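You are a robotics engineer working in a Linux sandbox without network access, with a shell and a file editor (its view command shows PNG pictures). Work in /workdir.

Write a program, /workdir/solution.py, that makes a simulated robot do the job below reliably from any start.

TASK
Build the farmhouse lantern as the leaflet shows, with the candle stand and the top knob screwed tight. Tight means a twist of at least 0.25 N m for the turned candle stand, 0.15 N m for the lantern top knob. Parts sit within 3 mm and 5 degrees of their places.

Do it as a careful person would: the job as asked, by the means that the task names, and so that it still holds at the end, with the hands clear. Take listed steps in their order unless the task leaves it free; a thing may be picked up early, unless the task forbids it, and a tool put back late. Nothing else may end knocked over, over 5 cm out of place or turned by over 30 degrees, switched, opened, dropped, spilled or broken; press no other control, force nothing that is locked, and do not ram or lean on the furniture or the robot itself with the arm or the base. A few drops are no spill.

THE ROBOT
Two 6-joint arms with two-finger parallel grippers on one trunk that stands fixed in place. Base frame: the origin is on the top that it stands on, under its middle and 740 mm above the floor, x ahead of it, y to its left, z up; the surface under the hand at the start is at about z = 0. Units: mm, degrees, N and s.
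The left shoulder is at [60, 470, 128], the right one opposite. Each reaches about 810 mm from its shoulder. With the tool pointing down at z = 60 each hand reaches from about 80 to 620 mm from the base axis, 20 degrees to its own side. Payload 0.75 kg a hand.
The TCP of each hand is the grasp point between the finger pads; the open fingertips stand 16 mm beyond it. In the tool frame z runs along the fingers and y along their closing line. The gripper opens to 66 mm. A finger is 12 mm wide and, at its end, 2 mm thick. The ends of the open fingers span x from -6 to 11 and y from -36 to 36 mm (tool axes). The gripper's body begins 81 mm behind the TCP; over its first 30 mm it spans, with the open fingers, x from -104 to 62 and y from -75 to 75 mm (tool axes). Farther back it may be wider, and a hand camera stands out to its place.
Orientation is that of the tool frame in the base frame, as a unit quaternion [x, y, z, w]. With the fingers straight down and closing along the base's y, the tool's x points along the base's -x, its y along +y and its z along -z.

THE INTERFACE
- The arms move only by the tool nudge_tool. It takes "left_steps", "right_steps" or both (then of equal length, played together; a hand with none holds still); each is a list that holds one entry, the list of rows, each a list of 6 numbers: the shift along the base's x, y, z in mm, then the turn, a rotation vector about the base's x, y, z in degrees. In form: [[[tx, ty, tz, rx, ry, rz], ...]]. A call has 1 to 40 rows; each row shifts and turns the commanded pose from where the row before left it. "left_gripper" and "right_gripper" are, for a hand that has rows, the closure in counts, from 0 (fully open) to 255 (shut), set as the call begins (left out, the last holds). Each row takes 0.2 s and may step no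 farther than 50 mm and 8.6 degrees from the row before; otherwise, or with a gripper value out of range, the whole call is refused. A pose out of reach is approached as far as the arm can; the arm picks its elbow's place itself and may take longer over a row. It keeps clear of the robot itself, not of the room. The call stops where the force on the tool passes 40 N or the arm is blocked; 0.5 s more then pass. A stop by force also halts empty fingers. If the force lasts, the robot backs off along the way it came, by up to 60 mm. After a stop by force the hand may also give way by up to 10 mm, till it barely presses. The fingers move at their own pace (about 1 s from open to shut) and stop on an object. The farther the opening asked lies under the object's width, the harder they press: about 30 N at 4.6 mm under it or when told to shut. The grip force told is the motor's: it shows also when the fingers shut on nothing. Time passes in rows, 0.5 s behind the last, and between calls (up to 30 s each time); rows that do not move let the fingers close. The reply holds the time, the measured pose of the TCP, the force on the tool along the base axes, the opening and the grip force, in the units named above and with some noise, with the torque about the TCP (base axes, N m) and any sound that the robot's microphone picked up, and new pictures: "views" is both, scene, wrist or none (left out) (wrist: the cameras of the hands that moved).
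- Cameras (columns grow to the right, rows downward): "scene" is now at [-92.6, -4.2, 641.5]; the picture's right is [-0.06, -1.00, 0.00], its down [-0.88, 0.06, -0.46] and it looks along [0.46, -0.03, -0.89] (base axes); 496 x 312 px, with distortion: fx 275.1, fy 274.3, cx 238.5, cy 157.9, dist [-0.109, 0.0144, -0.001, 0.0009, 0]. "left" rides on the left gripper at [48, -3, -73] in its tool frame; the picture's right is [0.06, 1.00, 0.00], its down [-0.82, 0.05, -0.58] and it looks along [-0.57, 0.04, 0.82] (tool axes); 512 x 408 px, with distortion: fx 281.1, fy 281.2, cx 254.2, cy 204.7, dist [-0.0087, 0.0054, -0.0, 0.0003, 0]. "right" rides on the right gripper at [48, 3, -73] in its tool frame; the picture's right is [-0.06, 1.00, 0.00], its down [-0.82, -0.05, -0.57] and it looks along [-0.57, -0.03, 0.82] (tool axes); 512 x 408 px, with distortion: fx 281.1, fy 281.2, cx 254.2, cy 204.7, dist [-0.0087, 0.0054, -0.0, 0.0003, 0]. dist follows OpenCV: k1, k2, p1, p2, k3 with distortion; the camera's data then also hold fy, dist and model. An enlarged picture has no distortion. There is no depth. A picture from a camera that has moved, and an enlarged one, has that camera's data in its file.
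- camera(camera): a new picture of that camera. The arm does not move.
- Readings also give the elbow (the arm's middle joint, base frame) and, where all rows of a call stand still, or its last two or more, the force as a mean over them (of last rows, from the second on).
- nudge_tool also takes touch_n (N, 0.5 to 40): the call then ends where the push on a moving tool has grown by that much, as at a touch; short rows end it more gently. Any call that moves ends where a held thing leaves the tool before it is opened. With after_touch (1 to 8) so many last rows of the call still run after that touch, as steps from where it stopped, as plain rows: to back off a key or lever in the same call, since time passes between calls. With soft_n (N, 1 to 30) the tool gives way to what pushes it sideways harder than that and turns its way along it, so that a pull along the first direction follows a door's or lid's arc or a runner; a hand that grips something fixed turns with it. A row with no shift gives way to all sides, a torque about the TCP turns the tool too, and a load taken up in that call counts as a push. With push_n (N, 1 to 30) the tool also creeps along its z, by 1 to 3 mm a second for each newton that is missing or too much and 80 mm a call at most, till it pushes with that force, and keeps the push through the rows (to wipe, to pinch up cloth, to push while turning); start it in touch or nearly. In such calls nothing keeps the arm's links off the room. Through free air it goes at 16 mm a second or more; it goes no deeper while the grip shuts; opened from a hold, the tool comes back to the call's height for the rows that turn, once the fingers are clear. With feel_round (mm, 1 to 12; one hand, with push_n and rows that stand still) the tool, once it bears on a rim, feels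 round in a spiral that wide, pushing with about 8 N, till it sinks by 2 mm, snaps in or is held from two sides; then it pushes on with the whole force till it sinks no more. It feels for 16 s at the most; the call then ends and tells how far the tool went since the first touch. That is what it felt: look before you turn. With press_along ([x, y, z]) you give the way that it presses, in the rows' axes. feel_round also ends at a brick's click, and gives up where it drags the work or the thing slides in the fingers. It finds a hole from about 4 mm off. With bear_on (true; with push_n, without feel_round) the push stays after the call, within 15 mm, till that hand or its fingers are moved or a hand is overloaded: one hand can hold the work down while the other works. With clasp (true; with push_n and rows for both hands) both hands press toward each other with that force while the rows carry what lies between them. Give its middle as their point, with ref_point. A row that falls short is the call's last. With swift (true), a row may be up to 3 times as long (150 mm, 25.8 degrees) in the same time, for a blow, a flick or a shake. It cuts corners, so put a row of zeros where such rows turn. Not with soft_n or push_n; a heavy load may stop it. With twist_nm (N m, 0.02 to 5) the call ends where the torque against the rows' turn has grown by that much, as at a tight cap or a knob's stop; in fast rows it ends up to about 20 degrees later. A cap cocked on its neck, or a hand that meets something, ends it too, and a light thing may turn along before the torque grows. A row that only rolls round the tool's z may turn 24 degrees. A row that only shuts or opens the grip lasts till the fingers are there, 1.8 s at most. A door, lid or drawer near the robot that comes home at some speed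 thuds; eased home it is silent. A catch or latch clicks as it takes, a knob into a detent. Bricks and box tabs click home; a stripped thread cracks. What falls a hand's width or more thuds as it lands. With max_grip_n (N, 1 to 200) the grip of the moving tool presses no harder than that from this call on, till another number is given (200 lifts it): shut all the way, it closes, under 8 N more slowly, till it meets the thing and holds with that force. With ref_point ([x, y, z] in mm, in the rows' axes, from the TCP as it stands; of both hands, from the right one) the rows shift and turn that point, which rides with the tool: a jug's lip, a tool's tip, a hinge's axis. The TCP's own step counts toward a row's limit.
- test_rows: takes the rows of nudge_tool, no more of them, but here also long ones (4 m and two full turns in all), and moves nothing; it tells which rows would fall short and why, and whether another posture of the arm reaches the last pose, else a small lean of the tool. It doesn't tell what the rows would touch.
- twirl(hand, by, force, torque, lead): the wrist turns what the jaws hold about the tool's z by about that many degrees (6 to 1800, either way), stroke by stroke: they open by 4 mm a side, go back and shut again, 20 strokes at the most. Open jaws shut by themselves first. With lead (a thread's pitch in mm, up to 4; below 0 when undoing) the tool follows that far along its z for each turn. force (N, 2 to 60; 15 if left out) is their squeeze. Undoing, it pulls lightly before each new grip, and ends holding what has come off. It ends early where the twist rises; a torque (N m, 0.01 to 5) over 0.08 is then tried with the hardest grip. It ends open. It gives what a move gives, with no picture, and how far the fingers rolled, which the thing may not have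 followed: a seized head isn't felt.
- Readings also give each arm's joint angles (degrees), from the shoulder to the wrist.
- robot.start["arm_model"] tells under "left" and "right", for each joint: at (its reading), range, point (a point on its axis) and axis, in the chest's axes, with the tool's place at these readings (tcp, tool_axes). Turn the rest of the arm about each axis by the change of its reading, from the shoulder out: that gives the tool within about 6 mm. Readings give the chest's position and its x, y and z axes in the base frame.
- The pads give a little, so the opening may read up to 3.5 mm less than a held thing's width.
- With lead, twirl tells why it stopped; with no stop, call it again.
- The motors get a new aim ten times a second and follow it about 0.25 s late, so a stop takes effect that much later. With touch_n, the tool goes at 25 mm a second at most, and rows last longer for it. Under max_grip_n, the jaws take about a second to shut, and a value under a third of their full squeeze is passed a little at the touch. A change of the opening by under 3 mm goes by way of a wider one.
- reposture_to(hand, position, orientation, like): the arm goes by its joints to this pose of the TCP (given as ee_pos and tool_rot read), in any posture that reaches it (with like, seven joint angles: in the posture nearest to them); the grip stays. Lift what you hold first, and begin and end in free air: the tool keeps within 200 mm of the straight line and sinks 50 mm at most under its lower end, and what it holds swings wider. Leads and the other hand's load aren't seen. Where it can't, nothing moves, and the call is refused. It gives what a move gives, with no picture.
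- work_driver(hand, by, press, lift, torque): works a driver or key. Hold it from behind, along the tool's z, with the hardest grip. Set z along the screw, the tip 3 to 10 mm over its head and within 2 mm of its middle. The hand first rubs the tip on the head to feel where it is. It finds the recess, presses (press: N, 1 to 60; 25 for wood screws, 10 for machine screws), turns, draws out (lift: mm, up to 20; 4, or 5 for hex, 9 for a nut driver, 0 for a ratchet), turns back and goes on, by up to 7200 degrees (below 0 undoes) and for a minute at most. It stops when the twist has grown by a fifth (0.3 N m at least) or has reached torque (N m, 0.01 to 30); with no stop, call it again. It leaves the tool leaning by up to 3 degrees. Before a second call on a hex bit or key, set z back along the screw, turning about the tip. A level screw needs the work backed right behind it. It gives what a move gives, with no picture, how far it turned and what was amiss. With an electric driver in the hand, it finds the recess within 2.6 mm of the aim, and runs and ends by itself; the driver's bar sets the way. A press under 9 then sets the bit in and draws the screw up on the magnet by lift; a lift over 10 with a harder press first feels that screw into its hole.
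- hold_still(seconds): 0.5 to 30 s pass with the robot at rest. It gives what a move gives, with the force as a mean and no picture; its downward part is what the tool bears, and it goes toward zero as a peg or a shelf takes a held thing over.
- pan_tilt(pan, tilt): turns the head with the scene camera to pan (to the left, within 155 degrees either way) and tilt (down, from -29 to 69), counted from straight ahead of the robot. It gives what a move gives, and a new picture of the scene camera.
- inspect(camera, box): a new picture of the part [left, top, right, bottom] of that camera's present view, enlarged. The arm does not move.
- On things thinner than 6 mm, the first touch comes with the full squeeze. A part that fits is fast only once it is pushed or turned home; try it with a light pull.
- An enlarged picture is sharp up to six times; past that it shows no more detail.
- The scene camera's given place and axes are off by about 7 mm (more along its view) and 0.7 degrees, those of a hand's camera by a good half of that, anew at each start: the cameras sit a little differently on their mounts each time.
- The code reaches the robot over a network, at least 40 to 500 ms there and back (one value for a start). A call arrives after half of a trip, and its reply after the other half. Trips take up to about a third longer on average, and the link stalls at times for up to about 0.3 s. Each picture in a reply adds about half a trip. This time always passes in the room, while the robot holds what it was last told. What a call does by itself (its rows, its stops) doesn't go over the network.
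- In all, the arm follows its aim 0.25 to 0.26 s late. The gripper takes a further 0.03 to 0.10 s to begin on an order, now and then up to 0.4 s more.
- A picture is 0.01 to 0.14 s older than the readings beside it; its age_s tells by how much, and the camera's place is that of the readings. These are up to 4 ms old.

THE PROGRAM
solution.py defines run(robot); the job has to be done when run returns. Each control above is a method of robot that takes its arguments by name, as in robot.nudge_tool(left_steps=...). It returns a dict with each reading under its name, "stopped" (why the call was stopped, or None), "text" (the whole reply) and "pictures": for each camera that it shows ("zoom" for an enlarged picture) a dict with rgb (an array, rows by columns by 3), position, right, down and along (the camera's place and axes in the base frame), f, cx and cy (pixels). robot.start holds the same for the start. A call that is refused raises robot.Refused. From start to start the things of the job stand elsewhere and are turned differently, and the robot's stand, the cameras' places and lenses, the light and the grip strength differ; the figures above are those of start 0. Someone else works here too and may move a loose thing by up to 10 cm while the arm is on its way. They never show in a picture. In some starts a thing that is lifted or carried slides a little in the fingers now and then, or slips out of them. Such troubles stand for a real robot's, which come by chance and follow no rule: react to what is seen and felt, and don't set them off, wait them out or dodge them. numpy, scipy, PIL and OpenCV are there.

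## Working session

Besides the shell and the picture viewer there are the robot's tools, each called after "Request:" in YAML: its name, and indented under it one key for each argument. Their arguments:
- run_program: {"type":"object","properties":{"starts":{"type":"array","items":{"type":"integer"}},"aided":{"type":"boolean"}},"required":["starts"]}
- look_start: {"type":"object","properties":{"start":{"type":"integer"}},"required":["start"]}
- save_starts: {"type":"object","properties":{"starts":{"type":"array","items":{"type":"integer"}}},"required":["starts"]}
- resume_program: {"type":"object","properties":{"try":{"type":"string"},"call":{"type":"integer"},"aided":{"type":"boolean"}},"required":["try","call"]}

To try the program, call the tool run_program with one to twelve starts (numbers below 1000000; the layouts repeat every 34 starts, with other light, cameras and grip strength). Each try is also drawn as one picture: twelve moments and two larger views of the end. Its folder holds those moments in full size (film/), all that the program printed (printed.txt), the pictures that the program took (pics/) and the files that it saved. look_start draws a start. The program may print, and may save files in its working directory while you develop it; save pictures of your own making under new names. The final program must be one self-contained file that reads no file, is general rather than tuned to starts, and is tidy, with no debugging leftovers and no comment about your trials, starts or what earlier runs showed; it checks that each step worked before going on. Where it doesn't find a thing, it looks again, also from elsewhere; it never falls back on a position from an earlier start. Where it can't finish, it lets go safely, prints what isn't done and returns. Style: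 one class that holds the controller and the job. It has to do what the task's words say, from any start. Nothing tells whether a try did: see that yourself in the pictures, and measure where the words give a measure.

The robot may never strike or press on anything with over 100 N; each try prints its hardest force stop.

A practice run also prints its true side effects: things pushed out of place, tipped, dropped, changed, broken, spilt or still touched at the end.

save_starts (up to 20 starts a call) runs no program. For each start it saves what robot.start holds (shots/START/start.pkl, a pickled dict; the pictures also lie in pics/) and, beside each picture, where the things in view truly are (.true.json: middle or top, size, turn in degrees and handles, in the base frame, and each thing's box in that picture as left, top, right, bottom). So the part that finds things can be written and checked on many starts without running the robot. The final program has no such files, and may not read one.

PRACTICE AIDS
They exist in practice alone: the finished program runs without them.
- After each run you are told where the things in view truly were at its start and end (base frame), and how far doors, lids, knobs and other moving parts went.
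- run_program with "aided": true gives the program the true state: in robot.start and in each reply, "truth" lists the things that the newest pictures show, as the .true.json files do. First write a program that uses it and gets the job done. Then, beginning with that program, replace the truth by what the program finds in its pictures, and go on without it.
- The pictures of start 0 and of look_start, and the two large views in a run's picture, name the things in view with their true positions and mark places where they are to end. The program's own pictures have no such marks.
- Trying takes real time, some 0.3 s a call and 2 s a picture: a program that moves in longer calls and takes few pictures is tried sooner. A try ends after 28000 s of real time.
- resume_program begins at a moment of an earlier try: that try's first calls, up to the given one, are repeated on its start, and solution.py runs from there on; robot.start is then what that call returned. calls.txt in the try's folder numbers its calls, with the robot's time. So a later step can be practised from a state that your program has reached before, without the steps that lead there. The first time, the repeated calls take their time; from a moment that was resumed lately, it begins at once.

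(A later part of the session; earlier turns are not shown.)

Request:
run_program:
  starts: [102,103,104,105,106,107,108,109,110,111]

```text
start 102: the program ran to its end; ended at 2052 s after 1150 calls; force stops 0; side effects: none; picture: runs/033_start102/film.png
truly, at the start (base frame, mm): lantern floor middle [384.0, 6.0, 22.0], turned -89.0 degrees; small glass dish middle [473.0, -357.0, 12.0], turned 169.0 degrees; flameless votive middle [471.0, -130.0, 29.0], turned 153.0 degrees; glass chimney middle [237.0, -446.0, 31.0], turned -175.0 degrees; lantern rib middle [317.0, 451.0, 13.0], turned -93.0 degrees; lantern rib middle [323.0, 403.0, 13.0], turned -93.0 degrees; lantern rib middle [312.0, 357.0, 13.0], turned -93.0 degrees; lantern rib middle [318.0, 310.0, 13.0], turned -93.0 degrees; lantern crown block middle [350.0, -205.0, 38.0], turned -90.0 degrees; tin lantern roof middle [273.0, -359.0, 13.0], turned 0.0 degrees; boxwood ring middle [160.0, 7.0, 7.0], turned -77.0 degrees; large spacer bead middle [126.0, -317.0, 10.0], turned -116.0 degrees; turned candle stand middle [441.0, -489.0, 27.0], turned -111.0 degrees; lantern top knob middle [242.0, 66.0, 20.0], turned 127.0 degrees; lantern rib tray middle [314.0, 380.0, 7.0], turned -93.0 degrees; lantern parts tray middle [370.0, -285.0, 7.0], turned -90.0 degrees
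truly, at the end (base frame, mm): lantern floor middle [380.0, 67.0, 22.0], turned 113.0 degrees; small glass dish middle [380.0, 67.0, 37.0], turned 120.0 degrees; flameless votive middle [381.0, 67.0, 101.0], turned -3.0 degrees; glass chimney middle [381.0, 67.0, 111.0], turned 170.0 degrees; lantern rib middle [398.0, 25.0, 106.0], turned -67.0 degrees; lantern rib middle [338.0, 49.0, 106.0], turned -157.0 degrees; lantern rib middle [423.0, 85.0, 106.0], turned 23.0 degrees; lantern rib middle [363.0, 109.0, 106.0], turned 113.0 degrees; lantern crown block middle [380.0, 67.0, 227.0], turned -157.0 degrees; tin lantern roof middle [380.0, 67.0, 222.0], turned -30.0 degrees; boxwood ring middle [381.0, 67.0, 223.0], turned -138.0 degrees; large spacer bead middle [381.0, 67.0, 241.0], turned -12.0 degrees; turned candle stand middle [380.0, 67.0, 60.0], turned 68.0 degrees; lantern top knob middle [381.0, 67.0, 271.0], turned 144.0 degrees; lantern rib tray middle [314.0, 380.0, 7.0], turned -93.0 degrees; lantern parts tray middle [370.0, -285.0, 7.0], turned -90.0 degrees

start 103: the program ran to its end; ended at 2162 s after 1119 calls; force stops 0; side effects: none; picture: runs/033_start103/film.png
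truly, at the start (base frame, mm): lantern floor middle [392.0, -12.0, 22.0], turned -85.0 degrees; small glass dish middle [182.0, -115.0, 8.0], turned 94.0 degrees; flameless votive middle [282.0, -381.0, 33.0], turned -13.0 degrees; glass chimney middle [389.0, -175.0, 31.0], turned 148.0 degrees; lantern rib middle [370.0, 366.0, 13.0], turned -90.0 degrees; lantern rib middle [378.0, 319.0, 13.0], turned -90.0 degrees; lantern rib middle [370.0, 272.0, 13.0], turned -90.0 degrees; lantern rib middle [378.0, 225.0, 13.0], turned -90.0 degrees; lantern crown block middle [350.0, -255.0, 38.0], turned -90.0 degrees; tin lantern roof middle [411.0, -517.0, 9.0], turned -8.0 degrees; boxwood ring middle [60.0, -121.0, 7.0], turned 83.0 degrees; large spacer bead middle [164.0, -382.0, 10.0], turned 92.0 degrees; turned candle stand middle [461.0, -366.0, 31.0], turned -91.0 degrees; lantern top knob middle [175.0, 232.0, 20.0], turned 81.0 degrees; lantern rib tray middle [370.0, 295.0, 7.0], turned -90.0 degrees; lantern leaflet middle [645.0, -28.0, 133.0], turned -91.0 degrees
truly, at the end (base frame, mm): lantern floor middle [359.0, 10.0, 22.0], turned 84.0 degrees; small glass dish middle [358.0, 10.0, 37.0], turned 49.0 degrees; flameless votive middle [358.0, 10.0, 101.0], turned 161.0 degrees; glass chimney middle [358.0, 10.0, 111.0], turned -8.0 degrees; lantern rib middle [354.0, -36.0, 106.0], turned -96.0 degrees; lantern rib middle [313.0, 15.0, 106.0], turned 174.0 degrees; lantern rib middle [404.0, 5.0, 106.0], turned -6.0 degrees; lantern rib middle [363.0, 56.0, 106.0], turned 84.0 degrees; lantern crown block middle [359.0, 10.0, 227.0], turned -96.0 degrees; tin lantern roof middle [359.0, 10.0, 222.0], turned 21.0 degrees; boxwood ring middle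 [359.0, 11.0, 223.0], turned 122.0 degrees; large spacer bead middle [359.0, 10.0, 241.0], turned 55.0 degrees; turned candle stand middle [359.0, 10.0, 60.0], turned 102.0 degrees; lantern top knob middle [359.0, 10.0, 271.0], turned -1.0 degrees; lantern parts tray middle [370.0, -335.0, 7.0], turned -90.0 degrees; lantern rib tray middle [370.0, 294.0, 7.0], turned -90.0 degrees

start 104: the program ran to its end; ended at 3215 s after 1605 calls; force stops 0; side effects: none; picture: runs/033_start104/film.png
truly, at the start (base frame, mm): lantern floor middle [287.0, 127.0, 22.0], turned -173.0 degrees; small glass dish middle [474.0, -249.0, 12.0], turned 167.0 degrees; flameless votive middle [388.0, -75.0, 29.0], turned 10.0 degrees; glass chimney middle [370.0, -240.0, 35.0], turned 0.0 degrees; lantern rib middle [370.0, 466.0, 13.0], turned -90.0 degrees; lantern rib middle [378.0, 419.0, 13.0], turned -90.0 degrees; lantern rib middle [370.0, 372.0, 13.0], turned -90.0 degrees; lantern rib middle [378.0, 325.0, 13.0], turned -90.0 degrees; lantern crown block middle [350.0, -155.0, 38.0], turned -90.0 degrees; tin lantern roof middle [278.0, -263.0, 13.0], turned -111.0 degrees; boxwood ring middle [310.0, -433.0, 7.0], turned -35.0 degrees; large spacer bead middle [560.0, -351.0, 10.0], turned -10.0 degrees; turned candle stand middle [196.0, -35.0, 27.0], turned -118.0 degrees; lantern top knob middle [164.0, 268.0, 20.0], turned 18.0 degrees; lantern parts tray middle [370.0, -235.0, 7.0], turned -90.0 degrees; lantern rib tray middle [370.0, 395.0, 7.0], turned -90.0 degrees
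truly, at the end (base frame, mm): lantern floor middle [294.0, 131.0, 22.0], turned 42.0 degrees; small glass dish middle [294.0, 131.0, 37.0], turned 60.0 degrees; flameless votive middle [294.0, 131.0, 101.0], turned -37.0 degrees; glass chimney middle [293.0, 130.0, 111.0], turned -166.0 degrees; lantern rib middle [324.0, 97.0, 106.0], turned -48.0 degrees; lantern rib middle [263.0, 165.0, 106.0], turned 132.0 degrees; lantern rib middle [260.0, 101.0, 106.0], turned -138.0 degrees; lantern rib middle [328.0, 162.0, 106.0], turned 42.0 degrees; lantern crown block middle [294.0, 131.0, 227.0], turned -138.0 degrees; tin lantern roof middle [294.0, 131.0, 222.0], turned 158.0 degrees; boxwood ring middle [294.0, 131.0, 223.0], turned -43.0 degrees; large spacer bead middle [298.0, 151.0, 241.0], turned -32.0 degrees; turned candle stand middle [294.0, 131.0, 60.0], turned 88.0 degrees; lantern top knob middle [164.0, 268.0, 20.0], turned 18.0 degrees; lantern rib tray middle [370.0, 396.0, 7.0], turned -90.0 degrees
Giving up: no hand can take the bead to its place. Not done: bead, knob.

start 105: the program ran to its end; ended at 1884 s after 973 calls; force stops 0; side effects: none; picture: runs/033_start105/film.png
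truly, at the start (base frame, mm): lantern floor middle [180.0, -90.0, 22.0], turned -101.0 degrees; small glass dish middle [458.0, -320.0, 12.0], turned 0.0 degrees; flameless votive middle [423.0, -227.0, 29.0], turned -109.0 degrees; glass chimney middle [310.0, -436.0, 35.0], turned -143.0 degrees; lantern rib middle [370.0, 316.0, 13.0], turned -90.0 degrees; lantern rib middle [378.0, 269.0, 13.0], turned -90.0 degrees; lantern rib middle [370.0, 222.0, 13.0], turned -90.0 degrees; lantern rib middle [378.0, 175.0, 13.0], turned -90.0 degrees; lantern crown block middle [358.0, -120.0, 34.0], turned -12.0 degrees; tin lantern roof middle [359.0, -572.0, 9.0], turned 87.0 degrees; boxwood ring middle [327.0, -316.0, 11.0], turned -22.0 degrees; large spacer bead middle [451.0, -76.0, 10.0], turned -73.0 degrees; turned candle stand middle [483.0, -484.0, 31.0], turned 160.0 degrees; lantern top knob middle [127.0, 86.0, 20.0], turned 16.0 degrees; lantern rib tray middle [370.0, 245.0, 7.0], turned -90.0 degrees; lantern parts tray middle [370.0, -385.0, 7.0], turned -90.0 degrees
truly, at the end (base frame, mm): lantern floor middle [196.0, -53.0, 22.0], turned -47.0 degrees; small glass dish middle [196.0, -53.0, 37.0], turned 131.0 degrees; flameless votive middle [196.0, -54.0, 101.0], turned -125.0 degrees; glass chimney middle [196.0, -53.0, 111.0], turned -9.0 degrees; lantern rib middle [165.0, -20.0, 106.0], turned 134.0 degrees; lantern rib middle [229.0, -22.0, 106.0], turned 43.0 degrees; lantern rib middle [228.0, -87.0, 106.0], turned -47.0 degrees; lantern rib middle [163.0, -85.0, 106.0], turned -136.0 degrees; lantern crown block middle [196.0, -53.0, 227.0], turned 44.0 degrees; tin lantern roof middle [196.0, -53.0, 222.0], turned -173.0 degrees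; boxwood ring middle [197.0, -53.0, 223.0], turned 7.0 degrees; large spacer bead middle [196.0, -53.0, 241.0], turned -30.0 degrees; turned candle stand middle [196.0, -53.0, 60.0], turned -87.0 degrees; lantern top knob middle [196.0, -53.0, 271.0], turned 45.0 degrees; lantern parts tray middle [370.0, -385.0, 7.0], turned -90.0 degrees

start 106: the program ran to its end; ended at 1735 s after 944 calls; force stops 0; side effects: none; picture: runs/033_start106/film.png
truly, at the start (base frame, mm): lantern floor middle [303.0, 66.0, 22.0], turned -142.0 degrees; small glass dish middle [458.0, -170.0, 12.0], turned 0.0 degrees; flameless votive middle [170.0, -362.0, 29.0], turned -15.0 degrees; glass chimney middle [107.0, -168.0, 31.0], turned 105.0 degrees; lantern rib middle [360.0, 431.0, 13.0], turned -90.0 degrees; lantern rib middle [369.0, 384.0, 13.0], turned -90.0 degrees; lantern rib middle [361.0, 337.0, 13.0], turned -90.0 degrees; lantern rib middle [369.0, 290.0, 13.0], turned -90.0 degrees; lantern crown block middle [350.0, -155.0, 38.0], turned -90.0 degrees; tin lantern roof middle [309.0, -266.0, 13.0], turned -147.0 degrees; boxwood ring middle [357.0, -401.0, 7.0], turned 168.0 degrees; large spacer bead middle [646.0, -240.0, 10.0], turned -123.0 degrees; turned candle stand middle [446.0, -296.0, 31.0], turned -15.0 degrees; lantern top knob middle [373.0, 535.0, 20.0], turned -114.0 degrees; lantern parts tray middle [370.0, -235.0, 7.0], turned -90.0 degrees; lantern leaflet middle [643.0, 60.0, 133.0], turned -89.0 degrees
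truly, at the end (base frame, mm): lantern floor middle [284.0, 86.0, 22.0], turned 111.0 degrees; small glass dish middle [284.0, 87.0, 37.0], turned -22.0 degrees; flameless votive middle [285.0, 85.0, 101.0], turned 139.0 degrees; glass chimney middle [284.0, 85.0, 111.0], turned 86.0 degrees; lantern rib middle [301.0, 43.0, 106.0], turned -69.0 degrees; lantern rib middle [268.0, 129.0, 106.0], turned 111.0 degrees; lantern rib middle [327.0, 102.0, 106.0], turned 21.0 degrees; lantern rib middle [242.0, 69.0, 106.0], turned -159.0 degrees; lantern crown block middle [284.0, 86.0, 227.0], turned -69.0 degrees; tin lantern roof middle [284.0, 86.0, 222.0], turned -27.0 degrees; boxwood ring middle [284.0, 87.0, 223.0], turned 175.0 degrees; large spacer bead middle [284.0, 86.0, 241.0], turned -102.0 degrees; turned candle stand middle [284.0, 86.0, 60.0], turned -108.0 degrees; lantern top knob middle [284.0, 86.0, 271.0], turned 127.0 degrees; lantern rib tray middle [361.0, 360.0, 7.0], turned -90.0 degrees

start 107: the program ran to its end; ended at 1821 s after 1040 calls; force stops 0; side effects: none; picture: runs/033_start107/film.png
truly, at the start (base frame, mm): lantern floor middle [333.0, 87.0, 22.0], turned -98.0 degrees; small glass dish middle [458.0, -170.0, 12.0], turned 0.0 degrees; flameless votive middle [423.0, -66.0, 29.0], turned -168.0 degrees; glass chimney middle [237.0, -417.0, 31.0], turned 176.0 degrees; lantern rib middle [323.0, 471.0, 13.0], turned -95.0 degrees; lantern rib middle [327.0, 423.0, 13.0], turned -95.0 degrees; lantern rib middle [315.0, 377.0, 13.0], turned -95.0 degrees; lantern rib middle [319.0, 329.0, 13.0], turned -95.0 degrees; lantern crown block middle [350.0, -155.0, 38.0], turned -90.0 degrees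; tin lantern roof middle [298.0, -263.0, 13.0], turned 58.0 degrees; boxwood ring middle [607.0, -230.0, 7.0], turned -174.0 degrees; large spacer bead middle [549.0, -431.0, 10.0], turned 65.0 degrees; turned candle stand middle [399.0, -314.0, 31.0], turned -88.0 degrees; lantern top knob middle [217.0, 558.0, 20.0], turned -116.0 degrees; lantern parts tray middle [370.0, -235.0, 7.0], turned -90.0 degrees; lantern leaflet middle [615.0, 137.0, 133.0], turned -87.0 degrees
truly, at the end (base frame, mm): lantern floor middle [299.0, 89.0, 22.0], turned 120.0 degrees; small glass dish middle [299.0, 88.0, 37.0], turned -58.0 degrees; flameless votive middle [298.0, 88.0, 101.0], turned 22.0 degrees; glass chimney middle [299.0, 88.0, 111.0], turned 6.0 degrees; lantern rib middle [322.0, 49.0, 106.0], turned -60.0 degrees; lantern rib middle [275.0, 128.0, 106.0], turned 120.0 degrees; lantern rib middle [259.0, 66.0, 106.0], turned -150.0 degrees; lantern rib middle [338.0, 112.0, 106.0], turned 30.0 degrees; lantern crown block middle [299.0, 89.0, 227.0], turned -149.0 degrees; tin lantern roof middle [299.0, 89.0, 222.0], turned 174.0 degrees; boxwood ring middle [298.0, 90.0, 223.0], turned -158.0 degrees; large spacer bead middle [299.0, 88.0, 241.0], turned 48.0 degrees; turned candle stand middle [299.0, 89.0, 60.0], turned -169.0 degrees; lantern top knob middle [299.0, 89.0, 271.0], turned -152.0 degrees; lantern rib tray middle [317.0, 399.0, 7.0], turned -95.0 degrees

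start 108: the program ran to its end; ended at 2144 s after 1191 calls; force stops 0; side effects: none; picture: runs/033_start108/film.png
truly, at the start (base frame, mm): lantern floor middle [311.0, 9.0, 22.0], turned 168.0 degrees; small glass dish middle [447.0, -260.0, 12.0], turned 86.0 degrees; flameless votive middle [346.0, -140.0, 29.0], turned -75.0 degrees; glass chimney middle [62.0, -128.0, 31.0], turned 173.0 degrees; lantern rib middle [370.0, 366.0, 13.0], turned -90.0 degrees; lantern rib middle [378.0, 319.0, 13.0], turned -90.0 degrees; lantern rib middle [370.0, 272.0, 13.0], turned -90.0 degrees; lantern rib middle [378.0, 225.0, 13.0], turned -90.0 degrees; lantern crown block middle [302.0, -263.0, 38.0], turned 21.0 degrees; tin lantern roof middle [273.0, -409.0, 13.0], turned 0.0 degrees; boxwood ring middle [308.0, -550.0, 7.0], turned -163.0 degrees; large spacer bead middle [72.0, -284.0, 10.0], turned 126.0 degrees; turned candle stand middle [449.0, -429.0, 31.0], turned -82.0 degrees; lantern top knob middle [176.0, 178.0, 20.0], turned 117.0 degrees; lantern parts tray middle [370.0, -335.0, 7.0], turned -90.0 degrees; lantern leaflet middle [639.0, -20.0, 133.0], turned -90.0 degrees
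truly, at the end (base frame, mm): lantern floor middle [289.0, 35.0, 22.0], turned -148.0 degrees; small glass dish middle [290.0, 35.0, 37.0], turned -152.0 degrees; flameless votive middle [289.0, 36.0, 101.0], turned 47.0 degrees; glass chimney middle [290.0, 36.0, 111.0], turned -64.0 degrees; lantern rib middle [265.0, 74.0, 106.0], turned 122.0 degrees; lantern rib middle [328.0, 60.0, 106.0], turned 32.0 degrees; lantern rib middle [314.0, -3.0, 106.0], turned -58.0 degrees; lantern rib middle [251.0, 11.0, 106.0], turned -148.0 degrees; lantern crown block middle [289.0, 35.0, 227.0], turned 32.0 degrees; tin lantern roof middle [289.0, 36.0, 222.0], turned 157.0 degrees; boxwood ring middle [288.0, 35.0, 223.0], turned -3.0 degrees; large spacer bead middle [289.0, 36.0, 241.0], turned -110.0 degrees; turned candle stand middle [289.0, 35.0, 60.0], turned 7.0 degrees; lantern top knob middle [289.0, 35.0, 271.0], turned 24.0 degrees; lantern parts tray middle [370.0, -335.0, 7.0], turned -90.0 degrees; lantern rib tray middle [370.0, 295.0, 7.0], turned -90.0 degrees

start 109: the program ran to its end; ended at 2079 s after 1017 calls; force stops 0; side effects: none; picture: runs/033_start109/film.png
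truly, at the start (base frame, mm): lantern floor middle [368.0, 125.0, 22.0], turned -10.0 degrees; small glass dish middle [458.0, -170.0, 12.0], turned 0.0 degrees; flameless votive middle [571.0, -281.0, 29.0], turned -41.0 degrees; glass chimney middle [175.0, -291.0, 31.0], turned -120.0 degrees; lantern rib middle [370.0, 466.0, 13.0], turned -90.0 degrees; lantern rib middle [378.0, 419.0, 13.0], turned -90.0 degrees; lantern rib middle [370.0, 372.0, 13.0], turned -90.0 degrees; lantern rib middle [378.0, 325.0, 13.0], turned -90.0 degrees; lantern crown block middle [350.0, -155.0, 38.0], turned -90.0 degrees; tin lantern roof middle [238.0, -58.0, 9.0], turned -112.0 degrees; boxwood ring middle [195.0, 142.0, 7.0], turned -38.0 degrees; large spacer bead middle [405.0, -22.0, 10.0], turned -73.0 degrees; turned candle stand middle [446.0, -327.0, 31.0], turned -46.0 degrees; lantern top knob middle [427.0, 594.0, 20.0], turned 89.0 degrees; lantern parts tray middle [370.0, -235.0, 7.0], turned -90.0 degrees; lantern rib tray middle [370.0, 395.0, 7.0], turned -90.0 degrees
truly, at the end (base frame, mm): lantern floor middle [343.0, 125.0, 22.0], turned -146.0 degrees; small glass dish middle [342.0, 125.0, 37.0], turned 27.0 degrees; flameless votive middle [343.0, 125.0, 101.0], turned -27.0 degrees; glass chimney middle [343.0, 125.0, 111.0], turned -134.0 degrees; lantern rib middle [368.0, 87.0, 106.0], turned -56.0 degrees; lantern rib middle [317.0, 163.0, 106.0], turned 124.0 degrees; lantern rib middle [381.0, 151.0, 106.0], turned 34.0 degrees; lantern rib middle [305.0, 99.0, 106.0], turned -146.0 degrees; lantern crown block middle [343.0, 125.0, 227.0], turned -146.0 degrees; tin lantern roof middle [342.0, 125.0, 222.0], turned 175.0 degrees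; boxwood ring middle [341.0, 127.0, 223.0], turned -50.0 degrees; large spacer bead middle [342.0, 125.0, 241.0], turned 150.0 degrees; turned candle stand middle [343.0, 125.0, 60.0], turned -124.0 degrees; lantern top knob middle [343.0, 125.0, 271.0], turned -60.0 degrees; lantern rib tray middle [370.0, 395.0, 7.0], turned -90.0 degrees

start 110: the program ran to its end; ended at 2542 s after 1228 calls; force stops 0; side effects: none; picture: runs/033_start110/film.png
truly, at the start (base frame, mm): lantern floor middle [404.0, 39.0, 22.0], turned -17.0 degrees; small glass dish middle [369.0, -201.0, 12.0], turned 1.0 degrees; flameless votive middle [158.0, -205.0, 33.0], turned -143.0 degrees; glass chimney middle [554.0, -336.0, 31.0], turned 51.0 degrees; lantern rib middle [313.0, 390.0, 13.0], turned -87.0 degrees; lantern rib middle [324.0, 344.0, 13.0], turned -87.0 degrees; lantern rib middle [318.0, 297.0, 13.0], turned -87.0 degrees; lantern rib middle [328.0, 250.0, 13.0], turned -87.0 degrees; lantern crown block middle [182.0, 47.0, 34.0], turned -4.0 degrees; tin lantern roof middle [331.0, -477.0, 9.0], turned -127.0 degrees; boxwood ring middle [177.0, -359.0, 11.0], turned -160.0 degrees; large spacer bead middle [113.0, 7.0, 10.0], turned -101.0 degrees; turned candle stand middle [279.0, -245.0, 31.0], turned 92.0 degrees; lantern top knob middle [203.0, 530.0, 20.0], turned 96.0 degrees; lantern parts tray middle [282.0, -267.0, 7.0], turned -89.0 degrees; lantern leaflet middle [638.0, 28.0, 133.0], turned -90.0 degrees
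truly, at the end (base frame, mm): lantern floor middle [367.0, 59.0, 22.0], turned -164.0 degrees; small glass dish middle [367.0, 59.0, 37.0], turned -71.0 degrees; flameless votive middle [367.0, 59.0, 101.0], turned 122.0 degrees; glass chimney middle [367.0, 59.0, 111.0], turned -77.0 degrees; lantern rib middle [380.0, 15.0, 106.0], turned -74.0 degrees; lantern rib middle [355.0, 104.0, 106.0], turned 106.0 degrees; lantern rib middle [323.0, 47.0, 106.0], turned -164.0 degrees; lantern rib middle [411.0, 72.0, 106.0], turned 16.0 degrees; lantern crown block middle [367.0, 59.0, 227.0], turned -74.0 degrees; tin lantern roof middle [367.0, 59.0, 222.0], turned -141.0 degrees; boxwood ring middle [366.0, 60.0, 223.0], turned -52.0 degrees; large spacer bead middle [367.0, 59.0, 241.0], turned -65.0 degrees; turned candle stand middle [367.0, 59.0, 60.0], turned -109.0 degrees; lantern top knob middle [367.0, 59.0, 271.0], turned -161.0 degrees; lantern rib tray middle [323.0, 304.0, 7.0], turned -86.0 degrees; lantern parts tray middle [282.0, -267.0, 7.0], turned -89.0 degrees

start 111: the program ran to its end; ended at 2386 s after 1086 calls; force stops 0; side effects: none; picture: runs/033_start111/film.png
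truly, at the start (base frame, mm): lantern floor middle [263.0, 11.0, 22.0], turned -166.0 degrees; small glass dish middle [408.0, -270.0, 12.0], turned 0.0 degrees; flameless votive middle [599.0, -274.0, 29.0], turned -176.0 degrees; glass chimney middle [278.0, -155.0, 31.0], turned 86.0 degrees; lantern rib middle [320.0, 366.0, 13.0], turned -90.0 degrees; lantern rib middle [328.0, 319.0, 13.0], turned -90.0 degrees; lantern rib middle [320.0, 272.0, 13.0], turned -90.0 degrees; lantern rib middle [328.0, 225.0, 13.0], turned -90.0 degrees; lantern crown block middle [298.0, -284.0, 38.0], turned 146.0 degrees; tin lantern roof middle [219.0, -424.0, 13.0], turned -120.0 degrees; boxwood ring middle [380.0, -170.0, 7.0], turned -55.0 degrees; large spacer bead middle [445.0, -89.0, 10.0], turned 24.0 degrees; turned candle stand middle [204.0, -308.0, 31.0], turned -136.0 degrees; lantern top knob middle [222.0, 498.0, 20.0], turned 40.0 degrees; lantern parts tray middle [320.0, -335.0, 7.0], turned -90.0 degrees; lantern leaflet middle [596.0, 5.0, 133.0], turned -91.0 degrees
truly, at the end (base frame, mm): lantern floor middle [276.0, 41.0, 22.0], turned 21.0 degrees; small glass dish middle [276.0, 41.0, 37.0], turned -101.0 degrees; flameless votive middle [277.0, 41.0, 101.0], turned 19.0 degrees; glass chimney middle [276.0, 42.0, 111.0], turned 127.0 degrees; lantern rib middle [293.0, -1.0, 106.0], turned -69.0 degrees; lantern rib middle [233.0, 25.0, 106.0], turned -159.0 degrees; lantern rib middle [319.0, 58.0, 106.0], turned 21.0 degrees; lantern rib middle [260.0, 84.0, 106.0], turned 111.0 degrees; lantern crown block middle [276.0, 42.0, 227.0], turned -69.0 degrees; tin lantern roof middle [276.0, 41.0, 222.0], turned 32.0 degrees; boxwood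 ring middle [276.0, 43.0, 223.0], turned -49.0 degrees; large spacer bead middle [276.0, 41.0, 241.0], turned -19.0 degrees; turned candle stand middle [276.0, 41.0, 60.0], turned 27.0 degrees; lantern top knob middle [276.0, 42.0, 271.0], turned -9.0 degrees; lantern parts tray middle [320.0, -335.0, 7.0], turned -90.0 degrees; lantern rib tray middle [320.0, 295.0, 7.0], turned -90.0 degrees
```

```bash
cd /workdir; ls runs/033_start104 runs/033_start104/film; cat runs/033_start104/printed.txt; for s in 102 103 104 105 106 107 108 109 110 111; do echo -n "$s: "; cut -d' ' -f4- runs/033_start$s/calls.txt | sort | uniq -c | tr '\n' ';' | sed 's/  */ /g' | cut -c1-300; echo; done; ls runs/033_start104/pics | wc -l;  ls runs/033_start104/pics | tail -4; cat runs/033_start104/pics/$(ls runs/033_start104/pics | grep json | tail -1)
```

```text
runs/033_start104:
calls.txt
film
film.png
pics
printed.txt
solution.py

runs/033_start104/film:
00_0s.png
01_71s.png
02_176s.png
03_283s.png
04_440s.png
05_836s.png
06_1038s.png
07_1426s.png
08_1769s.png
09_2184s.png
10_2988s.png
11_3215s.png
Giving up: no hand can take the bead to its place. Not done: bead, knob.
102:  591 inspect; 558 nudge_tool; 1 pan_tilt;

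103:  553 inspect; 565 nudge_tool; 1 pan_tilt;

104:  988 inspect; 616 nudge_tool; 1 pan_tilt;

105:  537 inspect; 435 nudge_tool; 1 pan_tilt;

106:  501 inspect; 442 nudge_tool; 1 pan_tilt;

107:  560 inspect; 479 nudge_tool; 1 pan_tilt;

108:  646 inspect; 544 nudge_tool; 1 pan_tilt;

109:  555 inspect; 461 nudge_tool; 1 pan_tilt;

110:  625 inspect; 602 nudge_tool; 1 pan_tilt;

111:  585 inspect; 500 nudge_tool; 1 pan_tilt;

1984
995_zoom.json
995_zoom.png
998_zoom.json
998_zoom.png
{"position": [141.6, 342.4, 258.1], "right": [0.8711, 0.0779, 0.4849], "down": [-0.2908, -0.714, 0.637], "along": [0.3958, -0.6958, -0.5993], "f": 316.6, "cx": 265.0, "cy": 232.0, "age_s": 0.017}
```

View /workdir/runs/033_start104/film.png

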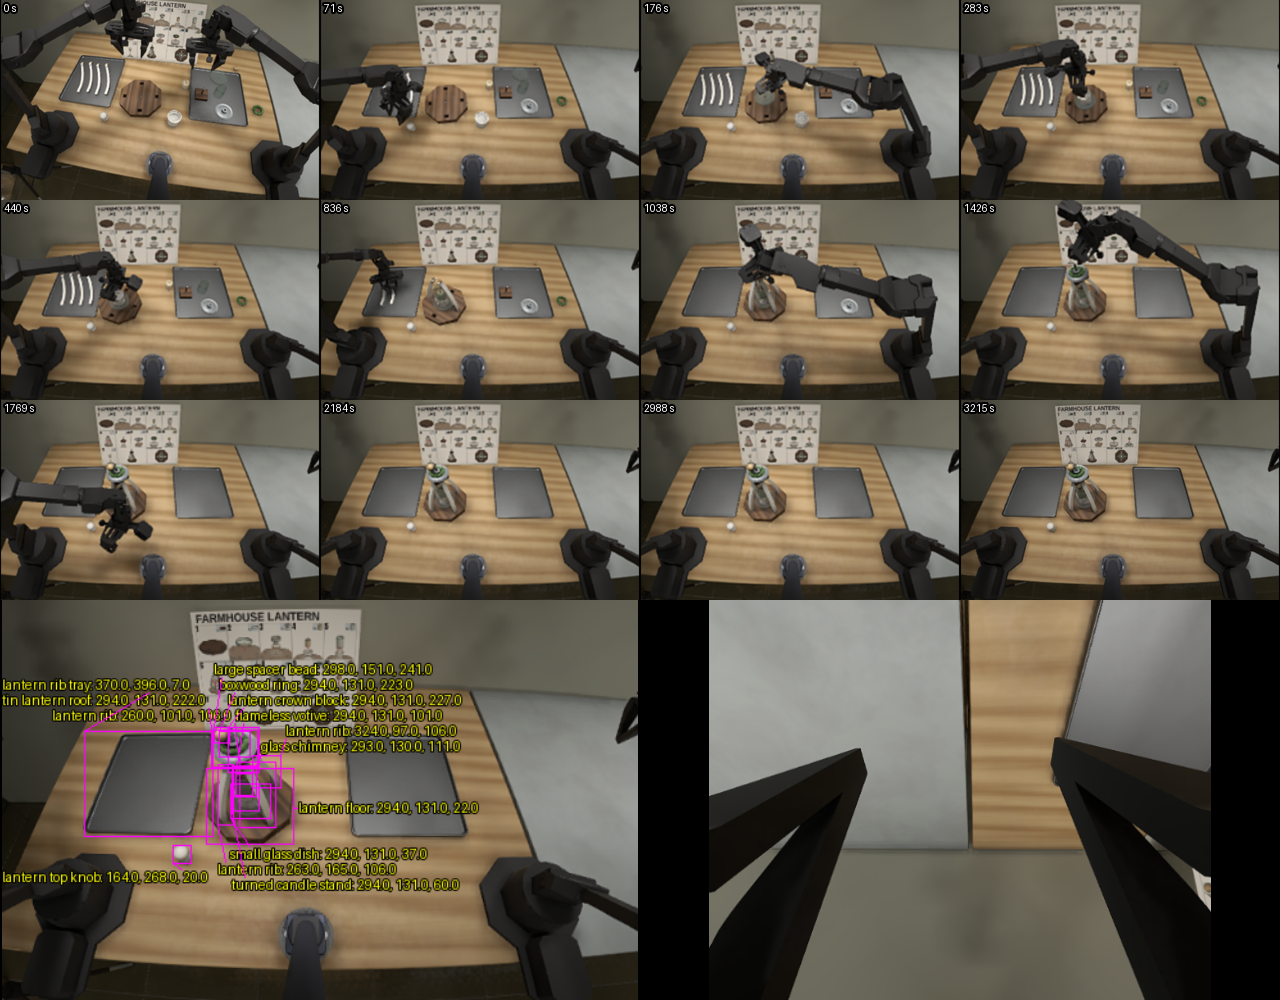

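```bash
cd /workdir; awk '$2>1290 && $2<1520' runs/033_start104/calls.txt | awk '{printf "%s:%s:%s ", $1,int($2),substr($4,1,1)}'; echo; ls runs/033_start104/pics | grep png | sed 's/_zoom.png//' | sort -n | awk '$1>690 && $1<830' | tr '\n' ' '
```

```text
791:1291:n 792:1293:n 793:1294:i 794:1294:i 795:1294:i 796:1297:i 797:1297:i 798:1297:i 799:1298:i 800:1304:n 801:1309:n 802:1309:i 803:1312:n 804:1312:i 805:1314:n 806:1316:n 807:1319:n 808:1319:i 809:1319:i 810:1329:n 811:1329:i 812:1329:i 813:1331:i 814:1331:i 815:1331:i 816:1331:i 817:1334:n 818:1336:n 819:1336:i 820:1336:i 821:1336:i 822:1339:n 823:1342:n 824:1344:n 825:1344:i 826:1344:i 827:1344:i 828:1348:n 829:1349:n 830:1351:n 831:1352:n 832:1355:n 833:1355:i 834:1356:i 835:1361:n 836:1361:i 837:1361:i 838:1362:i 839:1362:i 840:1362:i 841:1366:n 842:1368:n 843:1369:n 844:1371:n 845:1371:i 846:1371:i 847:1371:i 848:1371:i 849:1375:n 850:1376:n 851:1379:n 852:1379:i 853:1380:i 854:1385:n 855:1385:i 856:1385:i 857:1389:n 858:1389:i 859:1389:i 860:1392:n 861:1394:n 862:1394:i 863:1394:i 864:1394:i 865:1396:i 866:1397:i 867:1397:i 868:1399:n 869:1406:n 870:1406:i 871:1408:n 872:1408:i 873:1410:n 874:1412:n 875:1414:n 876:1416:n 877:1416:i 878:1417:i 879:1425:n 880:1425:i 881:1425:i 882:1427:i 883:1427:i 884:1428:i 885:1428:i 886:1431:n 887:1433:n 888:1433:i 889:1433:i 890:1433:i 891:1436:n 892:1437:n 893:1439:n 894:1440:n 895:1443:n 896:1443:i 897:1443:i 898:1447:n 899:1447:i 900:1447:i 901:1452:n 902:1453:i 903:1453:i 904:1455:n 905:1457:n 906:1457:i 907:1457:i 908:1457:i 909:1465:n 910:1465:i 911:1466:i 912:1469:n 913:1473:n 914:1473:i 915:1473:i 916:1473:i 917:1480:n 918:1480:i 919:1480:i 920:1481:i 921:1481:i 922:1481:i 923:1481:i 924:1481:i 925:1481:i 926:1481:i 927:1481:i 928:1481:i 929:1481:i 930:1482:i 931:1492:n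 932:1497:n 933:1497:i 934:1504:n 935:1505:i 936:1510:n 937:1510:i 
691 692 694 695 696 697 698 701 702 703 704 708 709 711 712 713 714 715 719 720 721 722 725 726 728 729 730 731 732 738 739 740 741 744 745 747 748 749 750 751 754 755 756 757 764 765 767 768 771 772 773 774 775 776 777 778 781 783 787 788 791 792 793 794 795 796 797 798 799 800 801 802 803 804 807 810 813 814 818 820 824 825 827 828 829 
```

```bash
cd /workdir; cat > dev/pp.py <<'E'
import sys,os,glob,cv2,numpy as np
d=sys.argv[1]; want=[int(x) for x in sys.argv[2:]]
calls=[(int(l.split()[0]),float(l.split()[1])) for l in open(d+'/calls.txt') if 'inspect' in l]
pics=sorted(glob.glob(d+'/pics/*_zoom.png'),key=lambda f:int(os.path.basename(f).split('_')[0]))
assert len(pics)==len(calls),(len(pics),len(calls))
m={c:(p,t) for (c,t),p in zip(calls,pics)}
ims=[]
for n in want:
    im=cv2.resize(cv2.imread(m[n][0]),(340,250),interpolation=cv2.INTER_AREA); cv2.putText(im,'%d %ds'%(n,m[n][1]),(5,18),0,.55,(0,255,255),2); ims.append(im)
while len(ims)%4: ims.append(0*ims[0])
cv2.imwrite('/workdir/pics/m.png',np.vstack([np.hstack(ims[i:i+4]) for i in range(0,len(ims),4)]))
E
python3 dev/pp.py runs/033_start104 877 880 881 883 884 885 888 890 896 897 899 900 902 903 906 908
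```

```text
(no output)
```

View /workdir/pics/m.png

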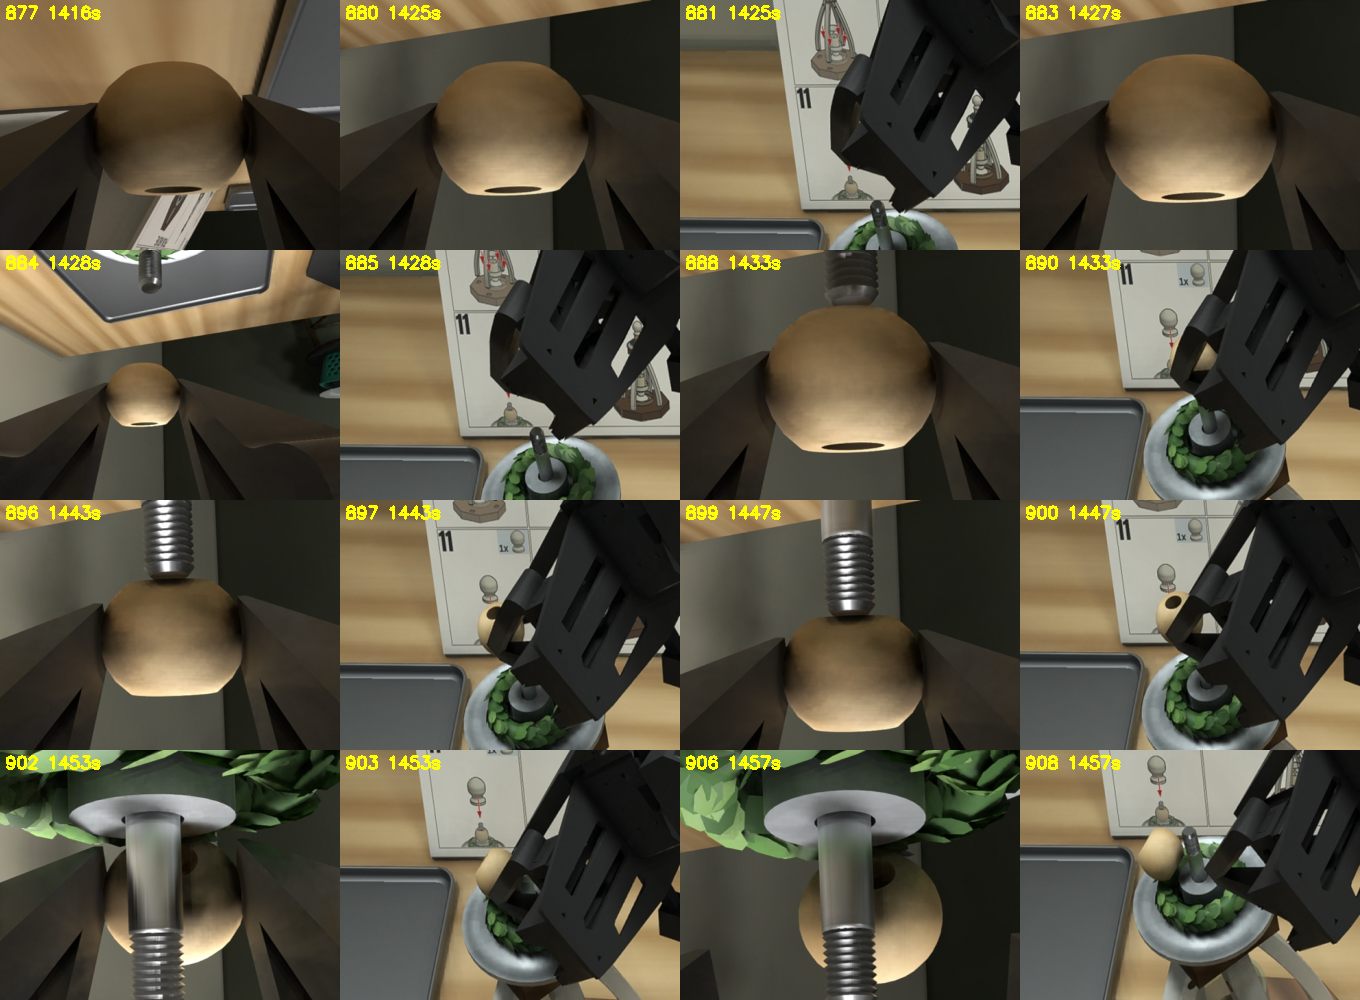

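```bash
cd /workdir; grep -n 'pick left bead' runs/032_start29/trace.txt | head -1; awk '/pick left bead/{f=1} f{print} /work_on bead MISHAP/{exit}' runs/032_start29/trace.txt | grep -v '^ *$' | cut -c1-200; for s in 25 26 27 28 30 31 32 33; do echo == $s; grep -E '(lower|wiggle) (left|right) bead' runs/032_start$s/trace.txt | cut -c1-110; done; ls runs/032_start29/st | awk '$1>"0660" && $1<"0700"' | tr '\n' ' '
```

```text
614: 648  1509s pick left bead [-3.8  3.8 18.6] ->  [7 calls 4.4s] 
 648  1509s pick left bead [-3.8  3.8 18.6] ->  [7 calls 4.4s] 
 651  1512s sight_load left -> False [2 calls 1.9s] moved [ 0.1  0.2  0.7 -0.1 -0.1 -0. ] l:bea 1.00/63 w 23.1
 652  1525s travel left [-38.6  18.   63.4 -47.4  84.1  70.4] ->  [1 calls 2.4s] [-38.3  21.   57.8 -49.2  87.5  66.6]
 654  1525s sight_load left -> False [2 calls 2.1s] moved [-0.  -0.  -0.1  0.2 -0.1 -0. ] l:bea 0.94/35 s:bea 0.76/72 w 23.1
 655  1525s look_at_floor -> 0.10 [1 calls 0.2s] [350.5  51.9] -158.5 s:flo 0.68/355 s:sta 0.75/207
 658  1525s observe left bead (3,0.40,3,2,5,0.01) ->  [3 calls 1.1s] agree 0.93 clar 0.32 bias [-0.7 -0.4  0.4  0.   0.1  0. ] body [ 0.  -0.  -0.1 -0.   2.   0. ]
             l:blo 1.00/22 s:blo 0.91/69 s:roo 0.95/42 s:rin 0.62/29 l:bea 0.98/62 l:bea 0.98/62 s:bea 0.84/68
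 659  1533s settle left [351.6  56.2 284.9] 2.00 [11.6  0.1 15.3] ->  [1 calls 0.0s] [-0.2  0.8  0.1  0.  -0.1  0.3]
 662  1533s observe left bead (3,0.40,3,2,5,0.01) ->  [3 calls 1.4s] agree 0.84 clar 0.26 bias [-0.9  0.5  0.8  0.4 -0.3 -0. ] body [ 1.5 -0.  -0.5  0.4 -0.3  0. ]
             l:blo 1.00/25 l:blo 0.99/69 s:blo 0.88/65 l:roo 0.76/82 s:roo 0.95/119 l:rin 0.72/61 s:rin 0.62/108 l:bea 0.79/63 l:bea 0.87/63 s:bea 0.84/77
 664  1539s settle left [352.   57.  283.4] 1.00 [11.   0.2 16.8] ->  [2 calls 0.0s] [ 0.6  0.1  1.2 -0.2 -0.2 -0. ]
 667  1542s sight_load left arr -> False [2 calls 0.9s] moved [-0.1  0.1 -0.   1.6 -0.2 -0. ] l:bea 0.98/64 s:bea 0.80/74 w 23.1
 667  1542s lower left bead 24 0.06 -> 22.91 [3 calls 0.9s] xy [-0.5 -0.5] F [-1.6  0.7 -2.5] 
 670  1547s sight_load left arr -> False [2 calls 0.9s] moved [ 0.2  0.1  1.  -1.3  0.6  0. ] l:bea 0.91/44 s:bea 0.44/61 w 22.1
 670  1547s lower left bead -5.00 0.15 -> 1.87 [3 calls 0.9s] xy [ 1.1 -1.2] F [0.6 0.2 4.8] 
 671  1550s grip left 35 ->  [1 calls 0.0s] (35.0, 0.1)
 675  1552s observe left bead (1,1,2,2,2,1) ->  [3 calls 1.7s] agree 0.83 clar 0.16 bias [-0.4 -0.1 -0.9 -0.2  0.1  0.3] body [-0.4 -0.3 -0.7 -7.5  2.5 -0. ]
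             s:chi 0.86/22 s:rib 0.92/24 s:rib 0.61/18 s:rib 0.97/38 l:blo 0.60/47 s:blo 0.80/100 l:roo 0.97/37 l:roo 0.95/110 s:roo 0.97/142 l:rin 0.88/49 l:rin 0.82/93 s:rin 0.59/102 l:bea 0.96/69 l
 675  1552s shows left bead -> True [3 calls 1.7s] 
 675  1552s seated bead bead 2.30 -> False [0 calls 0.0s] [-1.6  0.8  0.4] lean 7.9
 676  1557s settle left [353.2  56.2 249.5] 1.50 ->  [1 calls 0.0s] [-0.4  1.   1.  -0.1 -0.  -0.5]
 677  1559s grip left 0 ->  [1 calls 0.0s] (22.2, 30.7)
 680  1564s sight_load left arr -> False [2 calls 0.9s] moved [ 0.1 -0.   0.4 -1.6  0.2 -0. ] l:bea 0.95/57 s:bea 0.80/45 w 22.2
 680  1564s wiggle left bead -10.00 (0,0) -> 1.26 [3 calls 1.0s] xy [0.6 0.3] F [ 5.3 -1.3  9. ] 
 681  1567s grip left 35 ->  [1 calls 0.0s] (35.2, 0.1)
 685  1569s observe left bead (1,1,2,2,2,1) ->  [3 calls 2.0s] agree 0.83 clar 0.17 bias [-0.7 -0.4 -1.  -0.1  0.1  0.3] body [ 0.1  0.1 -0.4 -6.5  2.3 -0. ]
             s:chi 0.91/22 s:rib 0.76/25 s:rib 0.95/38 l:blo 0.63/52 s:blo 0.90/98 l:roo 0.95/37 l:roo 0.95/111 s:roo 0.98/141 l:rin 0.91/45 l:rin 0.79/91 s:rin 0.62/102 l:bea 0.96/67 l:bea 0.84/67 s:
 685  1569s shows left bead -> True [3 calls 2.0s] 
 685  1569s seated bead bead 3.00 -> False [0 calls 0.0s] [-1.1  0.3  0.3] lean 6.9
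 686  1574s settle left [352.6  56.  249.5] 1.50 ->  [1 calls 0.0s] [-0.6  1.1  1.2 -0.3 -0.  -0.2]
 687  1576s grip left 0 ->  [1 calls 0.0s] (22.1, 30.8)
 690  1581s sight_load left arr -> False [2 calls 1.0s] moved [0.  0.2 0.  0.9 0.1 0. ] l:bea 0.84/58 s:bea 0.77/47 w 22.1
 690  1581s wiggle left bead -10.00 (0,0) -> 0.87 [3 calls 1.0s] xy [ 0.8 -0.1] F [ 3.6 -1.2  9.2] 
 691  1584s grip left 35 ->  [1 calls 0.0s] (35.3, 0.0)
 695  1586s observe left bead (1,1,2,2,2,1) ->  [3 calls 1.7s] agree 0.84 clar 0.17 bias [-0.5 -0.2 -0.5 -0.   0.  -0. ] body [ 0.1 -0.  -0.2 -7.1  1.8  0. ]
             s:chi 0.86/22 s:rib 0.81/26 s:rib 1.00/36 l:blo 0.62/52 s:blo 0.74/98 l:roo 0.89/38 l:roo 0.95/114 s:roo 0.97/141 l:rin 0.78/46 l:rin 0.70/91 s:rin 0.65/101 l:bea 0.97/70 l:bea 0.81/70 s:
 695  1586s shows left bead -> True [3 calls 1.7s] 
 695  1586s seated bead bead 4.00 -> False [0 calls 0.0s] [-1.2  0.2  0.3] lean 7.3
 695  1586s lose bead ->  [0 calls 0.0s] 
 695  1586s put left bead MISHAP the bead does not sit in its place 
 695  1586s work_on bead MISHAP the bead does not sit in its place 
== 25
 633  1465s lower left bead 24 0.06 -> 24.99 [3 calls 0.9s] xy [1.  0.2] F [ 4.4 -4.   2.6] 
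 636  1470s lower left bead -5.00 0.15 -> 0.48 [3 calls 1.1s] xy [-0.5 -0.3] F [ 2.6 -2.9  5.5] 
== 26
 625  1483s lower left bead 24 0.06 -> 24.13 [3 calls 0.9s] xy [ 0.9 -0.3] F [ 2.7 -2.7  1.5] 
 628  1488s lower left bead -5.00 0.15 -> 0.81 [3 calls 1.2s] xy [-0.2 -0.9] F [ 4.  -2.6  7. ] 
== 27
 620  1392s lower right bead 24 0.06 -> 20.60 [3 calls 1.0s] xy [-0.3  0.6] F [-0.1 -0.9 -1.2] 
 623  1397s lower right bead -5.00 0.15 -> 0.96 [3 calls 1.0s] xy [0.6 0.5] F [2.5 1.2 4.2] 
== 28
 667  1381s lower left bead 24 0.06 -> 23.73 [3 calls 0.6s] xy [-1.6 -0.3] F [-0.8 -0.2 -1.9] 
 670  1385s lower left bead -5.00 0.15 -> 0.54 [3 calls 1.1s] xy [-0.8 -0. ] F [ 5.5 -4.1  5.1] 
== 30
 839  1753s lower left bead 24 0.06 -> 23.12 [3 calls 0.8s] xy [-0.7  0.9] F [ 0.   0.4 -1.1] 
 842  1758s lower left bead -5.00 0.15 -> 0.24 [3 calls 1.1s] xy [-0.5 -0.5] F [ 5.4 -2.4  6.8] 
== 31
 641  1276s lower right bead 24 0.06 -> 23.08 [3 calls 1.0s] xy [-1.5 -0.1] F [-0.7 -1.1 -2.6] 
 644  1281s lower right bead -5.00 0.15 -> 19.08 [3 calls 1.0s] xy [ 0.6 -1. ] F [0.7 1.8 8.1] 
 647  1286s wiggle right bead -7.00 [-0.  0.] -> 1.37 [3 calls 1.0s] xy [-0.8  1. ] F [-0.2  0.1 -0.6] 
== 32
 658  1336s lower left bead 24 0.06 -> 20.42 [3 calls 1.0s] xy [ 0.4 -0.2] F [ 3.6 -3.2  0.6] 
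 661  1340s lower left bead -5.00 0.15 -> 1.14 [3 calls 1.1s] xy [0.9 0.2] F [ 3.5 -2.6  8.7] 
== 33
 617  1166s lower right bead 24 0.06 -> 23.61 [3 calls 1.0s] xy [0.2 0.1] F [1.1 2.5 1.2] 
 620  1171s lower right bead -5.00 0.15 -> 0.09 [3 calls 1.1s] xy [0.2 0.6] F [1.1 1.1 3.1] 
0665.pkl 0668.pkl 0672.pkl 0678.pkl 0682.pkl 0688.pkl 0692.pkl 0696.pkl 
```

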